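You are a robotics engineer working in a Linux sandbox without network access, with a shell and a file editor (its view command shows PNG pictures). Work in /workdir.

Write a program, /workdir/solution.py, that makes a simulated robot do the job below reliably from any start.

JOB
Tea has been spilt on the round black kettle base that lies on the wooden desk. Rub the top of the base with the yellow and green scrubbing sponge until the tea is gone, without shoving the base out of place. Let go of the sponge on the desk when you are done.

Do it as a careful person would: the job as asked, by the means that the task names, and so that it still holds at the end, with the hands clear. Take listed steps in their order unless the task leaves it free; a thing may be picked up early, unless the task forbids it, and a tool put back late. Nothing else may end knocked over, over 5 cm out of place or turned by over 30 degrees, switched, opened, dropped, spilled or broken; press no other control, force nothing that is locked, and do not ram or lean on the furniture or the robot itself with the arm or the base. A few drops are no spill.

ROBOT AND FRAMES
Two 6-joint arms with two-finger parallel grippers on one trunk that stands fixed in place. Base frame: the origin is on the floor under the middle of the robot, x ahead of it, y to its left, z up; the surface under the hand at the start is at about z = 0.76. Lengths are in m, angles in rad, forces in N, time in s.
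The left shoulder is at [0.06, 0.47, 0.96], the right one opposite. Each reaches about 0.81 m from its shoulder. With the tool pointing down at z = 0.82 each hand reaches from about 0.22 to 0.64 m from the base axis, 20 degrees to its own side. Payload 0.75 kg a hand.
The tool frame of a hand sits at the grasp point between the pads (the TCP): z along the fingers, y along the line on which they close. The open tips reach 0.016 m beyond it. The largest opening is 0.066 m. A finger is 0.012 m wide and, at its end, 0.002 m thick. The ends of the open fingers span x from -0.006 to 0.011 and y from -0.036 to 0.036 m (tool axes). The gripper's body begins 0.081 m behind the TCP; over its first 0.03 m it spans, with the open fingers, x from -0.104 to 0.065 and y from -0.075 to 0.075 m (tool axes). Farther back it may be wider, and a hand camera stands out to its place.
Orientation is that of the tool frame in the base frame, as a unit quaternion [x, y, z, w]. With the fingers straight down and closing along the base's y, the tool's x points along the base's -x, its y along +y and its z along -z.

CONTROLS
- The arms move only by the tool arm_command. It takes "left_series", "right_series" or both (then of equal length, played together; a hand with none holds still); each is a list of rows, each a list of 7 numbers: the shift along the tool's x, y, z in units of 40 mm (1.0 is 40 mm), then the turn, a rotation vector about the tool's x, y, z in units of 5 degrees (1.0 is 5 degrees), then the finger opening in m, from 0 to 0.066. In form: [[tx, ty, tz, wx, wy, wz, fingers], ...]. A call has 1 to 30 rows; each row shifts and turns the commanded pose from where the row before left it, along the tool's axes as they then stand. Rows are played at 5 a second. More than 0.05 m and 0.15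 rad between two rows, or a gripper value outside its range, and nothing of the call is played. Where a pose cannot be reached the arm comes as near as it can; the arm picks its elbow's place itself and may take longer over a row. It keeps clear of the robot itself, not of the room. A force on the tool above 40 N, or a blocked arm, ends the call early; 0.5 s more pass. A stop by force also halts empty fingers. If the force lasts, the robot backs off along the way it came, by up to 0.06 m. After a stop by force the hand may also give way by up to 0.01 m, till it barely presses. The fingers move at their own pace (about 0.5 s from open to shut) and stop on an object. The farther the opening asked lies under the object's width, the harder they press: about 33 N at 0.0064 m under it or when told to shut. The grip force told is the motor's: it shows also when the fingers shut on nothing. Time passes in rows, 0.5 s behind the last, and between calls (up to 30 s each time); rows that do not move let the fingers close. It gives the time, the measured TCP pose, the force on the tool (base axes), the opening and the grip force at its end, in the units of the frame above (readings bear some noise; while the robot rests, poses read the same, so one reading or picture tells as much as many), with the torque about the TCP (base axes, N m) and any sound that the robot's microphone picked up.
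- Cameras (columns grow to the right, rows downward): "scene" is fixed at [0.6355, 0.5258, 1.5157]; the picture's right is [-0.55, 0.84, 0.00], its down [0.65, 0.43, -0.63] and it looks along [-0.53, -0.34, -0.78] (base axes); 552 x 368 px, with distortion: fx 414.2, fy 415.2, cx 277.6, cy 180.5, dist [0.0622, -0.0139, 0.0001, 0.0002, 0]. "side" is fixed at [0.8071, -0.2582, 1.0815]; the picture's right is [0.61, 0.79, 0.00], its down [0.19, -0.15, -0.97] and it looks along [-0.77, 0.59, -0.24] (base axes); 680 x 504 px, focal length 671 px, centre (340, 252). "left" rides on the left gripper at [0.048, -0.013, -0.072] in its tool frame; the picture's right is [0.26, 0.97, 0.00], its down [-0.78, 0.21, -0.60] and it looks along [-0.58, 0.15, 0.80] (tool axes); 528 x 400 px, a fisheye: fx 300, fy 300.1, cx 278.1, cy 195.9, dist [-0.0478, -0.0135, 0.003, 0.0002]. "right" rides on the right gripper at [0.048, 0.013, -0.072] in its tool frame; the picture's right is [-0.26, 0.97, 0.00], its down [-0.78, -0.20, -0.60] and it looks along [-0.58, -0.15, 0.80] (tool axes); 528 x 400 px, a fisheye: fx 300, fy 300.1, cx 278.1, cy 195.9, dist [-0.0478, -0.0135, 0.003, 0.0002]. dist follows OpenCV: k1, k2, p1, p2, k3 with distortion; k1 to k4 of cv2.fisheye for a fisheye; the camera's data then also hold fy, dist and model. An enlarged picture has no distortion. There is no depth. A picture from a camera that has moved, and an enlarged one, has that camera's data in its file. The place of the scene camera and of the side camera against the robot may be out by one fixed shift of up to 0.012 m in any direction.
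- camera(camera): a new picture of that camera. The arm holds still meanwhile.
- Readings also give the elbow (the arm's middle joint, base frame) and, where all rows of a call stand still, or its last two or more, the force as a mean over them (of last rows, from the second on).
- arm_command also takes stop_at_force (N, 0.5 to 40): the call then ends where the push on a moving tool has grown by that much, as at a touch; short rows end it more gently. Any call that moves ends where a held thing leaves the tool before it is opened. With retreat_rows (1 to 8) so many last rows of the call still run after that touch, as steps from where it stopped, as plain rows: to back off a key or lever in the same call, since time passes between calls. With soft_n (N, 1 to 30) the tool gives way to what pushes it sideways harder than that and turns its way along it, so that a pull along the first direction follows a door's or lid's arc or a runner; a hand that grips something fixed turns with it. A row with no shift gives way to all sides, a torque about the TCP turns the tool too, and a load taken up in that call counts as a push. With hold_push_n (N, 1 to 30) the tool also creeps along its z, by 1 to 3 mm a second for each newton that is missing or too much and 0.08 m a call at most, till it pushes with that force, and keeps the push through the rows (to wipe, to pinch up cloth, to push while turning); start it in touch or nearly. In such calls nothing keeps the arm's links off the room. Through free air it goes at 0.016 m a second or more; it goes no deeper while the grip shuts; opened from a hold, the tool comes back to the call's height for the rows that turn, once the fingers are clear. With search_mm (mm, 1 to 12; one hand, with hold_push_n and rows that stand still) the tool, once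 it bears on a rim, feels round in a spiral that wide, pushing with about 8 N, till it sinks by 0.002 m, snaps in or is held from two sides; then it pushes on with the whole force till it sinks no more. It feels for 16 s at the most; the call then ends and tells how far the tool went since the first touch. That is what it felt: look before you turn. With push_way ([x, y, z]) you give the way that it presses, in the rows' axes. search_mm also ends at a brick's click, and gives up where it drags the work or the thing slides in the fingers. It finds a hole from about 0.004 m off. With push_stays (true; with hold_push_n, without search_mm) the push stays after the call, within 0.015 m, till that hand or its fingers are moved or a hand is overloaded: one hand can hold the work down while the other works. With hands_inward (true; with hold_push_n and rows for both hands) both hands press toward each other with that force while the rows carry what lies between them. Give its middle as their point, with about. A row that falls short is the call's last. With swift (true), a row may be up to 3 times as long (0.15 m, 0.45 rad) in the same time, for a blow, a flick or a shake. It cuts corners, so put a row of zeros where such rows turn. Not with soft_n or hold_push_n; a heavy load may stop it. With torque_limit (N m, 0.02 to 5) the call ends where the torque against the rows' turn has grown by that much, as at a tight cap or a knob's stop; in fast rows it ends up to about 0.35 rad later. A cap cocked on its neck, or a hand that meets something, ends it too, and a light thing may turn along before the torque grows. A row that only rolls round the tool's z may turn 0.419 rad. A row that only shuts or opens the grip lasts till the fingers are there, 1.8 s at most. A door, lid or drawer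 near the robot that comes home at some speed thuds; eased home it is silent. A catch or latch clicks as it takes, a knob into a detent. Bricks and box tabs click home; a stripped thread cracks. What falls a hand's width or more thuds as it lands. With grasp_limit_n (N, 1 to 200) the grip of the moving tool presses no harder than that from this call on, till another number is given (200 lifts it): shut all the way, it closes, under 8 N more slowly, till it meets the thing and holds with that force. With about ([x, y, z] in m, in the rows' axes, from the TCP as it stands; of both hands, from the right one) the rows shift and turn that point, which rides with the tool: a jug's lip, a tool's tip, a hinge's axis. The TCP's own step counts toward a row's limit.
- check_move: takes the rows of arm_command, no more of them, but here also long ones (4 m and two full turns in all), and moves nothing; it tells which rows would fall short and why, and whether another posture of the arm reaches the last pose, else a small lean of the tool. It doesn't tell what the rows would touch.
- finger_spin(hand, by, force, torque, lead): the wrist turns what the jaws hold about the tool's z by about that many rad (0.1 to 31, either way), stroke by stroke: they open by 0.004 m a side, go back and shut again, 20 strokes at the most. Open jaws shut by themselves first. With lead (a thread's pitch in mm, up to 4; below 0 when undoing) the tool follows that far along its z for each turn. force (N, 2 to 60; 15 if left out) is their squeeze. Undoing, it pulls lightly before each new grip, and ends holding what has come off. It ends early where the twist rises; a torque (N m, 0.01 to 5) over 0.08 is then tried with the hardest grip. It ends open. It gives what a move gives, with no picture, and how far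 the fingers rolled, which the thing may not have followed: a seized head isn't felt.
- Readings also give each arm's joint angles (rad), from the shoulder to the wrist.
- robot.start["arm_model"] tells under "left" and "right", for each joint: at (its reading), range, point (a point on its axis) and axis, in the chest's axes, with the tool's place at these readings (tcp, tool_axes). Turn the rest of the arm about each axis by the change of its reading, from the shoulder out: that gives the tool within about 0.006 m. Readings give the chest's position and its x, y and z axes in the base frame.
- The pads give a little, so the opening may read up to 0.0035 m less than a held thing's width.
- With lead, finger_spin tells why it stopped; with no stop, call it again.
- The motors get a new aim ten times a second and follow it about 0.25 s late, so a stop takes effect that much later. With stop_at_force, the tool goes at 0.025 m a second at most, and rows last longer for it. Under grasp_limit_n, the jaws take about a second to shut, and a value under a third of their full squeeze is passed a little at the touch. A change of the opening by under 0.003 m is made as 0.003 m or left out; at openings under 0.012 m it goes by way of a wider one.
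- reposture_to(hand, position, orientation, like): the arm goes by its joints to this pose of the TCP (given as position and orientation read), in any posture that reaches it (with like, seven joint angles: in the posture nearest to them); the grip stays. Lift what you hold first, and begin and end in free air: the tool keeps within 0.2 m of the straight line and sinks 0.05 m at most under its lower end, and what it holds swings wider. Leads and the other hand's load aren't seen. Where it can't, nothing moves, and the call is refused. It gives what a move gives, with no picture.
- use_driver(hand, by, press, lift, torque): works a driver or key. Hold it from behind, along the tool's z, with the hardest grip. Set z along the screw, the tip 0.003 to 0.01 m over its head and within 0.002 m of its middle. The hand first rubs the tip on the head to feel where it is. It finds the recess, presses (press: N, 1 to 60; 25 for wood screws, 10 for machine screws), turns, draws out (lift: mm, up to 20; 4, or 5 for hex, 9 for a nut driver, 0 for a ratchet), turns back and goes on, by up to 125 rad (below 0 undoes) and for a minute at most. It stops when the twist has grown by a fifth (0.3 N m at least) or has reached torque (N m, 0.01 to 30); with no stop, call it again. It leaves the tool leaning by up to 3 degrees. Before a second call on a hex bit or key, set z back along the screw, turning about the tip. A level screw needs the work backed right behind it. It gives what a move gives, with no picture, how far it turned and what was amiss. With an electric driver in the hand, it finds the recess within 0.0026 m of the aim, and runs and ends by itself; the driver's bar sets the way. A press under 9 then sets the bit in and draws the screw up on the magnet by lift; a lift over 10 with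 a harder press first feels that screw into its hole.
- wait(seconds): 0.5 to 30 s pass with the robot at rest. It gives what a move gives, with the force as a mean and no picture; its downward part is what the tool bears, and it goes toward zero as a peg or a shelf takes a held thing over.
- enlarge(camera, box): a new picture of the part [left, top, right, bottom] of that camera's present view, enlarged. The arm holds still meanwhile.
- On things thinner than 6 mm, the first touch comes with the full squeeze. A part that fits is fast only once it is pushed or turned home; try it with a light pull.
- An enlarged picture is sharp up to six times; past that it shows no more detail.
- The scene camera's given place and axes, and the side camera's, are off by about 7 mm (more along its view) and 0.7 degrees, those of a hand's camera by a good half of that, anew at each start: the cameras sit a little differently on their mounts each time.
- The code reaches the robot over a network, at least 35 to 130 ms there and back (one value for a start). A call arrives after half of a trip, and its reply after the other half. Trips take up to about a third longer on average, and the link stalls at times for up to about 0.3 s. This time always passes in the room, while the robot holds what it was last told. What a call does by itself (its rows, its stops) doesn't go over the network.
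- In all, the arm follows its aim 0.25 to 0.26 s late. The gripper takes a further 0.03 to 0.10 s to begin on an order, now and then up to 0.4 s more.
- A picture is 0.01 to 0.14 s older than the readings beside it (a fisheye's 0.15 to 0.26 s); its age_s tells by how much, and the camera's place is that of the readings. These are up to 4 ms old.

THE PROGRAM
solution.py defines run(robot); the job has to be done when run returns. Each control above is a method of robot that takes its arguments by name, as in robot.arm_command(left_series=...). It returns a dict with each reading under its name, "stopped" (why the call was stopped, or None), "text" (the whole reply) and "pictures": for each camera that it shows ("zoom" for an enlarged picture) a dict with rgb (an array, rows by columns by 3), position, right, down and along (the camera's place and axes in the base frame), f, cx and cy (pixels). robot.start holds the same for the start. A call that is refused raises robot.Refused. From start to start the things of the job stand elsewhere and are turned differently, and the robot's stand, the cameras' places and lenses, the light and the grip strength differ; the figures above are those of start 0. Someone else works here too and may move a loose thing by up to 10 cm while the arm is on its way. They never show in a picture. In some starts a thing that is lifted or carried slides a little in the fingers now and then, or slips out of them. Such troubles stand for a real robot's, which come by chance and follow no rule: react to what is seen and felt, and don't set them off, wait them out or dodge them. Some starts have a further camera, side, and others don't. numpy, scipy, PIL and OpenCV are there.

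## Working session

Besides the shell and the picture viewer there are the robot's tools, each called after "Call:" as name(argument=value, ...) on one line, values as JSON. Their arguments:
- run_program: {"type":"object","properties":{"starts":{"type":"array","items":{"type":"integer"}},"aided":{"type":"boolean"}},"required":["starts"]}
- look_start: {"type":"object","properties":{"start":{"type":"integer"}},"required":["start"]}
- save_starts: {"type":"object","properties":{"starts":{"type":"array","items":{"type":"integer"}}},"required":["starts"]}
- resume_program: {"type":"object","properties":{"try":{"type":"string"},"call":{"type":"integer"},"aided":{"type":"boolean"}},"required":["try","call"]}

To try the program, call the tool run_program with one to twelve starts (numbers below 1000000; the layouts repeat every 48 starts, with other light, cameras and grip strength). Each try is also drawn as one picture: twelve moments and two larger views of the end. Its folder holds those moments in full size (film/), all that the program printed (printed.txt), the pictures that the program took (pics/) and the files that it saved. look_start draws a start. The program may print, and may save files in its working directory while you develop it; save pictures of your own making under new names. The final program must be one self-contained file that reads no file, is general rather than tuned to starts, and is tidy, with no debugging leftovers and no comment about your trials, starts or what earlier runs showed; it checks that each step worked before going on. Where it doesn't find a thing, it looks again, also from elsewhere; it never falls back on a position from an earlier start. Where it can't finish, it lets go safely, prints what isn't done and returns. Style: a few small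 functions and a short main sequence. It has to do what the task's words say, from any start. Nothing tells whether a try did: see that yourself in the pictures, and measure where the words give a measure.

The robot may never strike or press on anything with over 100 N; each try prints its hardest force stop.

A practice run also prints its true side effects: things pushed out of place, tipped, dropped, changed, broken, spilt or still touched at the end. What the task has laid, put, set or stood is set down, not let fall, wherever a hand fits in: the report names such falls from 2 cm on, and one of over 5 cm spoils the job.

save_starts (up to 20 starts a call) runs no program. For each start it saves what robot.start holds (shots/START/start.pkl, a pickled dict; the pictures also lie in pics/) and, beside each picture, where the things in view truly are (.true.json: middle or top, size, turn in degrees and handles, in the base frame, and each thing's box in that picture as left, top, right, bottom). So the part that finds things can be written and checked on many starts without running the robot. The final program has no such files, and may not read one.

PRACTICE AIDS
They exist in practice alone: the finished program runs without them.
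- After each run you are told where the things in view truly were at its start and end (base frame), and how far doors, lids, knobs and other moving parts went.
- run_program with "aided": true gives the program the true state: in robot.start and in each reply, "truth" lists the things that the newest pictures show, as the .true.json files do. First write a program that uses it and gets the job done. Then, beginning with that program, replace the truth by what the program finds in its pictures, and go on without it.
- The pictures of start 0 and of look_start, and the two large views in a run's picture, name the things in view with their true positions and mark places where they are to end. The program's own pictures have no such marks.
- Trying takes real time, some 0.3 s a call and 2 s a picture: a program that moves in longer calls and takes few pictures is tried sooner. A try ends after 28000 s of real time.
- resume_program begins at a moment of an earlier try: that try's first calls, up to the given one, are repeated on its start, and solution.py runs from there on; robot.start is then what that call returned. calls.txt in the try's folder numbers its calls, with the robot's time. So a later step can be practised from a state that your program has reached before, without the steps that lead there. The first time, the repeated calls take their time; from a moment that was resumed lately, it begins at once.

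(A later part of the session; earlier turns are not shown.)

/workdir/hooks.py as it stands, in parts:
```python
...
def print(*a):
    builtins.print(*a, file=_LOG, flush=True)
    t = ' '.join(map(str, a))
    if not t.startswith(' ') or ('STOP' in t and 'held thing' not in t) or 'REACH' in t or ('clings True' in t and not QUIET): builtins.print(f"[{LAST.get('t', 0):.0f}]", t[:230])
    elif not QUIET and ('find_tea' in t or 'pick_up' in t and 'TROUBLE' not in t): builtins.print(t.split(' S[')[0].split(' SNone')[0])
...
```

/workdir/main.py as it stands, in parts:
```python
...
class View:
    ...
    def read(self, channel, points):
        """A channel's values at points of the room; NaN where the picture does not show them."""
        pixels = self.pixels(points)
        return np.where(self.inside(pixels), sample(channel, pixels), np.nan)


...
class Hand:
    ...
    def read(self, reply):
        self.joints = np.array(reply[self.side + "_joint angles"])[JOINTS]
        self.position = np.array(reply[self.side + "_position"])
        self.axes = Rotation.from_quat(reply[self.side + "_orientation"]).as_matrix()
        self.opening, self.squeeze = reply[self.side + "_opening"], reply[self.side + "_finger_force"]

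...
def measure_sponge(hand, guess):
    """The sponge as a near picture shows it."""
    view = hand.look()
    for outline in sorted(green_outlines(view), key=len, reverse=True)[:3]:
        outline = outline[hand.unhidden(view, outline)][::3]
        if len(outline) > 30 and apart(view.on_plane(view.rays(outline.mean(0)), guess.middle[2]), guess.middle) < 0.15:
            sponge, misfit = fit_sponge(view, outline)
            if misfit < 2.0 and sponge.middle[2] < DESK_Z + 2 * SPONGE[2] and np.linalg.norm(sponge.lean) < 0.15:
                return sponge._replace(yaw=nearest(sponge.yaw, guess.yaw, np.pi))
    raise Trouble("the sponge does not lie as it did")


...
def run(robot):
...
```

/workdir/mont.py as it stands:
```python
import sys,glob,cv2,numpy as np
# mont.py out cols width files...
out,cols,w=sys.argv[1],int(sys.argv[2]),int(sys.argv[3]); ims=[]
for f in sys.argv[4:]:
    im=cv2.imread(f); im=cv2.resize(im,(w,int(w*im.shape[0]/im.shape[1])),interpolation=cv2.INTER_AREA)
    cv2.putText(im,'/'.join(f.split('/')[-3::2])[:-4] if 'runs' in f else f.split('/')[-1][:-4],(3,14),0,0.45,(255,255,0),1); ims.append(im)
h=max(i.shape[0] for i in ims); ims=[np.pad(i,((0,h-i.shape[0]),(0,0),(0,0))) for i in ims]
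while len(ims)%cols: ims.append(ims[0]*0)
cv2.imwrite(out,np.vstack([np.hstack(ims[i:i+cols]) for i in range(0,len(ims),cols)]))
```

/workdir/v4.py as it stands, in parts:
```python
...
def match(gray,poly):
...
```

```bash
cd /workdir; for s in 28 23 25 29 30 31; do echo "== $s"; grep -h " ENT" runs/031_start$s/log.txt | cut -c6-170 | sed 's/the fingers did not get round the sponge/notround/; s/the sponge does not lie as it did/notlie/'; done
```

```text
== 28
A s-1 y0 z0 w0.4 l0.9 T1 m4 | d-0.2 | B y1 z-10 w-3.0 l0.5 T0 m5 | C y-1 z-25 w-1.6 l0.1 T0 m6
A s1 y-1 z-1 w-2.9 l0.3 T0 m0 | d6.2 | B y0 z-5 w-12.7 l7.0 T7 m4 FAIL tilt
A s1 y-0 z-1 w-2.8 l0.2 T0 m0 | d-3.5 | B y-0 z-2 w-10.2 l4.1 T4 m6 | B2 T11 FAIL tilt2
A s1 y0 z-1 w-2.7 l0.7 T0 m0 | d3.4 | B y0 z-3 w-7.7 l5.1 T4 m2 | B2 T11 FAIL tilt2
A s1 y-1 z-0 w-3.0 l1.0 T0 m0 | d4.5 | B y0 z-2 w-7.7 l4.8 T4 m2 | B2 T8 FAIL tilt2
A s1 y1 z-1 w-2.9 l0.4 T0 m0 | d-2.8 | B y2 z-3 w0.8 l1.0 T0 m1 | C y1 z-20 w0.4 l0.6 T0 m1
A s1 y1 z-2 w-2.8 l1.1 T0 m1 | d-4.4 | B y3 z-3 w1.9 l1.3 T0 m1 | C y2 z-18 w3.4 l1.6 T0 m1
A s-1 y-1 z2 w3.2 l0.6 T0 m4 | d2.4 | B y-1 z-13 w-5.1 l1.0 T0 m6 | C y-1 z-28 w-1.7 l1.2 T0 m7
A s-1 y-1 z2 w3.2 l0.6 T0 m4 | d2.4 | B y-1 z-13 w-5.1 l1.0 T0 m6 | C y-1 z-28 w-1.7 l1.2 T0 m7 FAIL notlie
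== 23
A s-1 y-1 z-2 w-1.5 l0.8 T0 m1 | d7.1 | B y-1 z-5 w-5.8 l0.8 T0 m3 | C y-1 z-20 w-5.0 l1.0 T0 m1
A s1 y1 z3 w-0.6 l0.3 T0 m2 | d-5.8 | B y2 z-10 w2.7 l0.4 T0 m6 | C y0 z-25 w2.3 l0.4 T0 m7
A s-1 y-1 z-1 w-0.7 l0.1 T0 m2 | d-6.3 | B y-2 z-5 w8.7 l2.8 T3 m6 | C y-2 z-21 w6.7 l1.2 T0 m6
A s1 y1 z1 w0.2 l0.3 T0 m2 | d-6.2 | B y2 z-8 w2.2 l0.3 T0 m4 | C y0 z-24 w2.2 l0.8 T0 m6
A s-1 y-1 z-1 w-0.3 l0.4 T0 m1 | d-1.4 | B y-1 z-5 w3.7 l2.9 T2 m4 | C y-2 z-17 w2.8 l0.8 T0 m6
A s1 y1 z-1 w0.2 l0.7 T0 m4 | d5.1 | B y1 z-7 w-7.7 l3.2 T2 m5 FAIL notlie
== 25
A s-1 y-1 z1 w-0.1 l0.5 T0 m2 | d0.5 | B y-0 z-7 w1.2 l0.7 T0 m5 | C y-2 z-22 w1.7 l0.8 T0 m6
A s1 y1 z2 w0.2 l0.4 T0 m3 | d7.4 | B y1 z-8 w-10.0 l5.0 T2 m5 | B2 T5 FAIL tilt2
A s-1 y-0 z0 w0.1 l0.7 T0 m1 | d-7.2 | B y-1 z-6 w6.2 l1.8 T1 m6 | C y-1 z-22 w6.4 l0.5 T0 m7
A s-1 y-0 z2 w-0.9 l0.6 T0 m1 | d1.3 | B y-0 z-6 w-0.7 l0.4 T0 m4 | C y-1 z-24 w3.9 l0.9 T0 m4
A s1 y1 z-2 w-0.1 l0.6 T0 m2 | d-2.8 | B y2 z-7 w0.7 l1.5 T0 m6 | C y1 z-20 w2.2 l1.6 T0 m7
A s1 y2 z2 w-1.3 l0.3 T0 m2 | d-7.5 | B y2 z-9 w3.3 l1.5 T0 m5 | C y2 z-26 w1.7 l1.8 T0 m6
A s1 y1 z1 w-1.0 l0.9 T0 m3 | d-0.5 | B y2 z-8 w-2.3 l1.1 T0 m6 | C y2 z-24 w-2.9 l1.4 T0 m7
A s-1 y-2 z1 w-0.4 l1.1 T0 m2 | d4.3 | B y-0 z-8 w-6.2 l3.6 T3 m4 | C y-2 z-24 w-4.9 l0.5 T0 m4
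A s-1 y-1 z-1 w-2.6 l0.6 T0 m0 | d3.5 | B y-0 z-7 w-2.5 l0.6 T0 m3 | C y-1 z-22 w0.1 l1.0 T0 m2
A s1 y2 z1 w-0.5 l1.1 T0 m3 | d7.9 | B fail T8 FAIL notlie
A s1 y2 z-1 w-1.7 l0.8 T0 m1 | d3.4 | B fail T9 FAIL notlie
A s1 y2 z-1 w-1.0 l0.7 T0 m1 | d3.3 | B fail T7 FAIL notlie
A s1 y3 z-0 w-1.3 l1.0 T0 m1 | d2.6 | B fail T9 FAIL notlie
A s-1 y-2 z-0 w-1.0 l1.2 T0 m1 | d-4.5 | B y-1 z-9 w3.8 l0.4 T0 m6 | C y-2 z-26 w3.9 l0.5 T0 m6
A s1 y1 z-2 w-1.0 l0.3 T0 m2 | d5.5 | B y2 z-8 w-6.5 l4.2 T3 m4 FAIL notlie
A s1 y0 z2 w-0.6 l0.9 T0 m2 | d-4.9 | B y1 z-7 w2.9 l1.6 T0 m8 | C y0 z-22 w2.7 l1.7 T0 m8
== 29
A s-1 y-0 z0 w-1.3 l0.3 T0 m2 | d4.6 | B y1 z-7 w-4.0 l0.4 T0 m4 | C y-1 z-22 w-4.2 l0.6 T0 m4
A s1 y1 z-1 w-2.5 l0.7 T0 m0 | d-0.2 | B y2 z-8 w-2.2 l0.9 T0 m1 | C y0 z-25 w-1.0 l1.1 T0 m4
A s1 y2 z0 w-1.2 l0.5 T0 m2 | d8.2 | B y1 z-8 w-11.4 l4.4 T3 m3 | B2 T8 FAIL tilt2
A s1 y2 z2 w-1.4 l0.8 T0 m1 | d2.1 | B fail T5 FAIL notlie
A s1 y1 z1 w-0.9 l0.5 T0 m1 | d8.2 | B y2 z-8 w-10.8 l3.7 T4 m3 | B2 T8 FAIL tilt2
A s1 y2 z1 w-1.6 l0.4 T0 m1 | d-3.5 | B y2 z-6 w-0.1 l0.6 T0 m4 | C y1 z-24 w2.9 l1.0 T0 m6
A s-1 y1 z-0 w-0.8 l0.2 T0 m1 | d6.0 | B y-0 z-5 w-4.5 l3.8 T2 m4 | C y-1 z-21 w-3.9 l1.5 T0 m2
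A s-1 y1 z-1 w-0.2 l0.5 T0 m2 | d-7.5 | B y0 z-5 w5.4 l1.0 T0 m9 | C y-0 z-20 w5.3 l1.2 T0 m9
A s1 y2 z0 w-1.2 l1.1 T0 m1 | d0.2 | B y3 z-8 w-2.8 l0.9 T0 m3 | C y1 z-25 w-3.2 l1.3 T0 m4
A s1 y2 z1 w-1.4 l0.2 T0 m1 | d0.6 | B y2 z-8 w-2.4 l0.8 T0 m3 | C y1 z-23 w-0.7 l1.4 T0 m3
A s1 y1 z-1 w-0.3 l1.0 T0 m1 | d1.5 | B y1 z-8 w-2.8 l1.2 T0 m6 | C y0 z-25 w-1.2 l1.5 T0 m4
A s1 y0 z2 w-0.7 l0.2 T0 m3 | d-4.2 | B y1 z-9 w1.6 l0.7 T0 m6 | C y0 z-20 w3.0 l0.7 T0 m7
A s1 y1 z1 w-2.2 l0.6 T0 m1 | d0.7 | B y2 z-9 w-3.4 l1.3 T0 m2 | C y1 z-23 w1.1 l1.6 T0 m5
A s-1 y0 z1 w0.0 l0.4 T0 m2 | d1.5 | B y1 z-5 w-1.0 l1.2 T0 m5 | C y-0 z-22 w0.2 l1.2 T0 m6
A s1 y1 z0 w-2.8 l0.9 T0 m0 | d1.7 | B y2 z-10 w-4.0 l1.1 T0 m3 | C y1 z-21 w-3.1 l1.2 T0 m4
A s-1 y0 z1 w-0.5 l0.3 T0 m1 | d-1.5 | B y0 z-4 w1.8 l1.0 T0 m4 | C y0 z-21 w3.0 l0.8 T0 m6
== 30
A s1 y0 z3 w-1.3 l0.3 T0 m1 | d-0.6 | B y1 z-14 w-2.7 l1.3 T0 m2 | C y1 z-27 w-0.8 l1.0 T0 m3
A s1 y2 z1 w-1.7 l0.4 T0 m1 | d-6.6 | B y2 z-8 w2.5 l5.8 T3 m4 | C y1 z-24 w1.8 l0.8 T0 m4
A s1 y1 z1 w-1.5 l0.1 T0 m2 | d2.1 | B y2 z-8 w-3.7 l0.8 T0 m4 | C y1 z-24 w-4.8 l1.1 T0 m3
A s1 y1 z1 w-2.4 l0.6 T0 m0 | d3.5 | B y2 z-8 w-6.3 l0.7 T0 m2 | C y2 z-25 w-5.9 l1.6 T0 m1
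A s1 y2 z4 w0.3 l0.5 T0 m3 | d7.5 | B y2 z-6 w-8.6 l2.8 T2 m5 FAIL notlie
A s-1 y-3 z-1 w-1.1 l0.6 T0 m1 | d-7.5 | B y-3 z-7 w6.9 l2.1 T0 m8 | C y-3 z-20 w5.7 l1.2 T0 m9
A s-1 y-2 z0 w1.0 l0.3 T0 m2 | d-6.5 | B y-2 z-6 w7.0 l0.5 T0 m9 | C y-3 z-21 w4.4 l0.7 T0 m10
A s1 y1 z-0 w-2.0 l0.5 T0 m1 | d-7.2 | B y2 z-7 w2.8 l1.1 T0 m5 | C y2 z-22 w3.9 l1.1 T0 m5
A s-1 y-2 z1 w0.4 l0.9 T0 m2 | d-0.8 | B y-1 z-6 w3.8 l0.5 T0 m5 | C y-3 z-21 w3.8 l0.7 T0 m6
A s1 y2 z-1 w-1.9 l0.3 T0 m0 | d-8.3 | B fail T6 FAIL notlie
A s1 y1 z1 w-1.9 l0.3 T0 m1 | d1.1 | B y2 z-6 w-3.2 l1.0 T0 m3 | C y1 z-24 w-3.9 l1.4 T0 m2
A s1 y2 z0 w-1.8 l0.3 T0 m1 | d-0.6 | B y3 z-7 w-2.8 l0.9 T0 m3 | C y3 z-17 w0.2 l1.0 T0 m4
A s1 y3 z0 w-1.1 l0.1 T0 m2 | d-2.8 | B y3 z-6 w-1.3 l0.8 T0 m3 | C y2 z-24 w-2.5 l1.2 T0 m4
A s1 y1 z-1 w-2.2 l0.4 T0 m1 | d-0.2 | B y2 z-8 w-4.0 l6.1 T4 m4 | C y1 z-26 w-4.2 l1.4 T0 m2
A s1 y2 z1 w-2.1 l0.5 T0 m0 | d5.6 | B y2 z-6 w-8.2 l2.3 T1 m2 FAIL notlie
== 31
A s-1 y-1 z0 w1.8 l0.4 T0 m4 | d0.4 | B y-1 z-8 w-2.3 l0.8 T0 m7 | C y-2 z-26 w-1.7 l1.2 T0 m8
A s1 y2 z0 w-2.0 l0.2 T0 m0 | d4.4 | B y2 z-6 w-8.3 l7.7 T6 m4 FAIL tilt
A s1 y3 z-1 w-2.7 l0.5 T0 m0 | d8.1 | B fail T8 FAIL notlie
A s-1 y-1 z-0 w1.2 l0.3 T0 m3 | d4.9 | B y-1 z-7 w-5.4 l1.2 T0 m6 | C y-2 z-24 w-5.9 l0.9 T0 m4
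A s1 y2 z-1 w-2.4 l0.8 T0 m0 | d5.8 | B y2 z-6 w-9.4 l9.1 T7 m4 FAIL tilt
A s1 y2 z-1 w-3.0 l1.1 T0 m0 | d1.2 | B y2 z-5 w-4.8 l7.0 T4 m3 | C y2 z-21 w-5.3 l1.7 T0 m1
A s-1 y-1 z1 w2.7 l1.6 T1 m5 | d-5.3 | B y-1 z-7 w1.2 l0.8 T0 m11 | C y-2 z-24 w-0.9 l1.3 T0 m11
A s-1 y-2 z1 w1.2 l0.1 T0 m4 | d2.6 | B y-1 z-7 w-3.2 l1.2 T0 m8 | C y-1 z-18 w1.0 l0.9 T0 m9
A s-1 y-0 z3 w-0.4 l0.3 T0 m2 | d-5.8 | B y-0 z-10 w2.3 l1.0 T0 m4 | C y-1 z-28 w5.2 l1.3 T0 m5
A s1 y2 z-1 w-1.4 l0.3 T0 m1 | d-3.4 | B y2 z-6 w0.8 l5.9 T4 m4 | C y2 z-21 w-2.0 l1.1 T0 m2
A s1 y2 z-1 w-2.8 l0.6 T0 m0 | d1.3 | B fail T7 FAIL notlie
A s-1 y-2 z1 w2.0 l0.4 T0 m4 | d5.1 | B y-0 z-4 w-6.1 l2.7 T1 m7 | C y-2 z-24 w-5.7 l0.7 T0 m5
A s-1 y-0 z3 w0.8 l0.5 T0 m3 | d-2.8 | B y0 z-9 w0.5 l0.8 T0 m4 | C y-1 z-27 w2.4 l1.3 T0 m6
A s-1 y-0 z3 w0.3 l0.4 T0 m2 | d2.1 | B y1 z-7 w-4.3 l3.3 T2 m4 | C y-0 z-26 w-3.0 l1.5 T0 m4
A s-1 y-1 z2 w1.5 l0.5 T0 m5 | d3.9 | B y-0 z-8 w-4.9 l1.2 T0 m7 | C y-1 z-22 w-5.0 l1.4 T0 m8
A s-1 y-1 z2 w1.5 l0.5 T0 m5 | d3.9 | B y-0 z-8 w-4.9 l1.2 T0 m7 | C y-1 z-22 w-5.0 l1.4 T0 m8 FAIL the sponge clings to the fingers
```

```bash
cd /workdir && echo 28; tail -12 runs/031_start28/log.txt | cut -c1-120; echo 31; grep -v "seat\|ENT" runs/031_start31/log.txt | tail -18 | cut -c1-120; echo; for s in 28 23 25 29 30 31; do grep -c "clings True" runs/031_start$s/log.txt; done; grep -B3 -A4 "clings True" runs/031_start{29,30}/log.txt | grep -v seat | cut -c10-135 | head -30
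python3 - <<'E'
import glob,subprocess
def pics(d,t0,t1):
    calls=[l.split() for l in open(d+'/calls.txt')]; cams=[float(c[1]) for c in calls if len(c)>3 and c[3]=='camera']
    files=[f for f in sorted(glob.glob(d+'/pics/*.png')) if '/000_' not in f and 'zoom' not in f]
    return [(t,f) for t,f in zip(cams,files) if t0<=t<=t1 and 'right' in f]
import re
out=[]
for d in ('runs/031_start28','runs/031_start31'):
    L=open(d+'/log.txt').read().split('\n'); t=[int(re.match(r' t(\d+)',l)[1]) for l in L if 'pick_up right' in l][-1]
    p=pics(d,t,t+60)[:4]; print(p); out+=[f for _,f in p]
subprocess.run(['python3','mont.py','my/a.png','4','460']+out)
E
```

```text
28
 t313 pick_up right [15, 28, 0] 5.3 S[347, -135, 826, 843] B([390, 120], -90.0) shift[4, -2, -3]
 ENT A s-1 y-1 z2 w3.2 l0.6 T0 m4 | d2.4 | B y-1 z-13 w-5.1 l1.0 T0 m6 | C y-1 z-28 w-1.7 l1.2 T0 m7
 t325 fit_sponge [331, -112, 797] 95 [-6.2, -3.2] e0.35 n154 S[339, -114, 776, 792] B([390, 120], -90.0)
 t325 seat [40, -1, 6] 1.8
 t325 clings True S[339, -114, 776, 792] B([390, 120], -90.0)
 t336 clings False S[342, -149, 793, 825] B([390, 120], -90.0)
 t343 fit_sponge [308, -179, 881] 15 [33.2, -33.8] e0.00 n121 S[342, -149, 793, 825] B([390, 120], -90.0)
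 t343 pick_up TROUBLE the sponge does not lie as it did S[342, -149, 793, 825] B([390, 120], -90.0)
 ENT A s-1 y-1 z2 w3.2 l0.6 T0 m4 | d2.4 | B y-1 z-13 w-5.1 l1.0 T0 m6 | C y-1 z-28 w-1.7 l1.2 T0 m7 FAIL the sponge doe
 t350 clings False S[342, -149, 793, 825] B([390, 120], -90.0)
END the sponge is nowhere to be seen
8 4 9 X22
31
 t600 fit_sponge [426, -50, 799] 36 [-13.4, -7.0] e0.45 n154 S[423, -45, 782, 804] B([440, 170], -90.0)
 t600 clings True S[423, -45, 782, 804] B([440, 170], -90.0)
 t612 fit_sponge [432, -42, 799] 36 [-2.2, -9.2] e0.47 n168 S[429, -43, 782, 804] B([440, 170], -90.0)
 t612 clings True S[429, -43, 782, 804] B([440, 170], -90.0)
 t623 fit_sponge [432, -39, 797] 34 [-11.7, -7.6] e0.40 n215 S[430, -35, 780, 801] B([440, 170], -90.0)
 t623 clings True S[430, -35, 780, 801] B([440, 170], -90.0)
 t635 fit_sponge [430, -40, 793] 35 [-4.3, -1.7] e0.35 n234 S[431, -40, 776, 792] B([440, 170], -90.0)
 t635 clings True S[431, -40, 776, 792] B([440, 170], -90.0)
 t647 fit_sponge [407, -57, 859] 173 [15.9, -23.9] e0.00 n112 S[412, -38, 795, 830] B([440, 170], -90.0)
 t647 clings True S[412, -38, 795, 830] B([440, 170], -90.0)
 t659 fit_sponge [398, -47, 859] 70 [15.7, -23.9] e0.00 n112 S[409, -40, 793, 826] B([440, 170], -90.0)
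 t659 clings True S[409, -40, 793, 826] B([440, 170], -90.0)
 t672 fit_sponge [394, -46, 860] 70 [16.1, -24.1] e0.00 n110 S[408, -39, 793, 826] B([440, 170], -90.0)
 t672 clings True S[408, -39, 793, 826] B([440, 170], -90.0)
 t684 fit_sponge [393, -48, 858] 68 [15.8, -23.1] e0.00 n111 S[408, -39, 793, 826] B([440, 170], -90.0)
 t684 clings True S[408, -39, 793, 826] B([440, 170], -90.0)
END the sponge clings to the fingers
4 2 5 3 7 3 2 7 4 6

2
1
1
6
8
10
start29/log.txt- t112 pick_up TROUBLE tilt2 S[381, -73, 778, 800] B([440, 170], -90.0)
start29/log.txt- ENT A s1 y2 z0 w-1.2 l0.5 T0 m2 | d8.2 | B y1 z-8 w-11.4 l4.4 T3 m3 | B2 T8 FAIL tilt2
start29/log.txt- t120 fit_sponge [411, -73, 807] 7 [10.0, 11.7] e0.29 n156 S[418, -75, 786, 812] B([440, 170], -90.0)
start29/log.txt: t120 clings True S[418, -75, 786, 812] B([440, 170], -90.0)
start29/log.txt-   STOP stopped in row 2 (right hand): the held thing left the tool; the commanded pose is now the measured on
start29/log.txt- t134 fit_sponge [415, -71, 806] 7 [12.4, 10.4] e0.32 n154 S[421, -75, 786, 812] B([440, 170], -90.0)
start29/log.txt: t134 clings True S[421, -75, 786, 812] B([440, 170], -90.0)
start29/log.txt-   STOP stopped in row 3 (right hand): the held thing left the tool; the commanded pose is now the measured on
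start29/log.txt- t147 clings False S[395, -71, 776, 792] B([440, 170], -90.0)
start29/log.txt- t160 fit_sponge [396, -74, 791] 3 [2.8, 1.0] e0.28 n133 S[395, -71, 776, 792] B([440, 170], -90.0)
start29/log.txt- t165 fit_sponge [395, -74, 789] 4 [2.3, -0.7] e0.30 n199 S[395, -71, 776, 792] B([440, 170], -90.0)

start29/log.txt- t172 pick_up TROUBLE the sponge does not lie as it did S[395, -68, 778, 797] B([440, 170], -90.0)
start29/log.txt- ENT A s1 y2 z2 w-1.4 l0.8 T0 m1 | d2.1 | B fail T5 FAIL the sponge does not lie as it did
start29/log.txt- t180 fit_sponge [420, -63, 814] 9 [12.9, 16.3] e0.32 n152 S[430, -68, 790, 819] B([440, 170], -90.0)
start29/log.txt: t180 clings True S[430, -68, 790, 819] B([440, 170], -90.0)
start29/log.txt-   STOP stopped in row 1 (right hand): the held thing left the tool; the commanded pose is now the measured on
start29/log.txt- t195 fit_sponge [429, -65, 811] 10 [8.0, 15.6] e0.30 n158 S[439, -66, 788, 817] B([440, 170], -90.0)
start29/log.txt: t195 clings True S[439, -66, 788, 817] B([440, 170], -90.0)
start29/log.txt- t206 clings False S[397, -65, 776, 792] B([440, 170], -90.0)
start29/log.txt- t219 fit_sponge [398, -69, 790] 6 [2.6, 1.1] e0.29 n137 S[397, -65, 776, 792] B([440, 170], -90.0)
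start29/log.txt- t223 fit_sponge [397, -68, 788] 7 [2.6, -0.7] e0.32 n199 S[397, -65, 776, 792] B([440, 170], -90.0)
start29/log.txt- t228 fit_sponge [395, -66, 788] 8 [2.7, -0.2] e0.22 n156 S[396, -64, 776, 792] B([440, 170], -90.0)

start29/log.txt- t356 pick_up right [30, 18, 0] 4.3 S[386, -81, 823, 840] B([440, 170], -90.0) shift[0, 1, 1]
start29/log.txt- ENT A s-1 y1 z-1 w-0.2 l0.5 T0 m2 | d-7.5 | B y0 z-5 w5.4 l1.0 T0 m9 | C y-0 z-20 w5.3 l1.2 T0 m9
start29/log.txt- t370 fit_sponge [352, -60, 808] 161 [12.8, -10.5] e0.39 n149 S[343, -64, 787, 813] B([440, 170], -90.0)
start29/log.txt: t370 clings True S[343, -64, 787, 813] B([440, 170], -90.0)
start29/log.txt- t383 fit_sponge [341, -62, 827] 165 [-8.6, -22.0] e0.40 n139 S[331, -55, 800, 836] B([440, 170], -90.0)
start29/log.txt: t383 clings True S[331, -55, 800, 836] B([440, 170], -90.0)
[(324.1, 'runs/031_start28/pics/316_right.png'), (325.4, 'runs/031_start28/pics/318_right.png'), (336.5, 'runs/031_start28/pics/324_right.png'), (342.7, 'runs/031_start28/pics/330_right.png')]
[(575.2, 'runs/031_start31/pics/537_right.png'), (576.3, 'runs/031_start31/pics/539_right.png'), (587.1, 'runs/031_start31/pics/545_right.png'), (588.2, 'runs/031_start31/pics/547_right.png')]
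```

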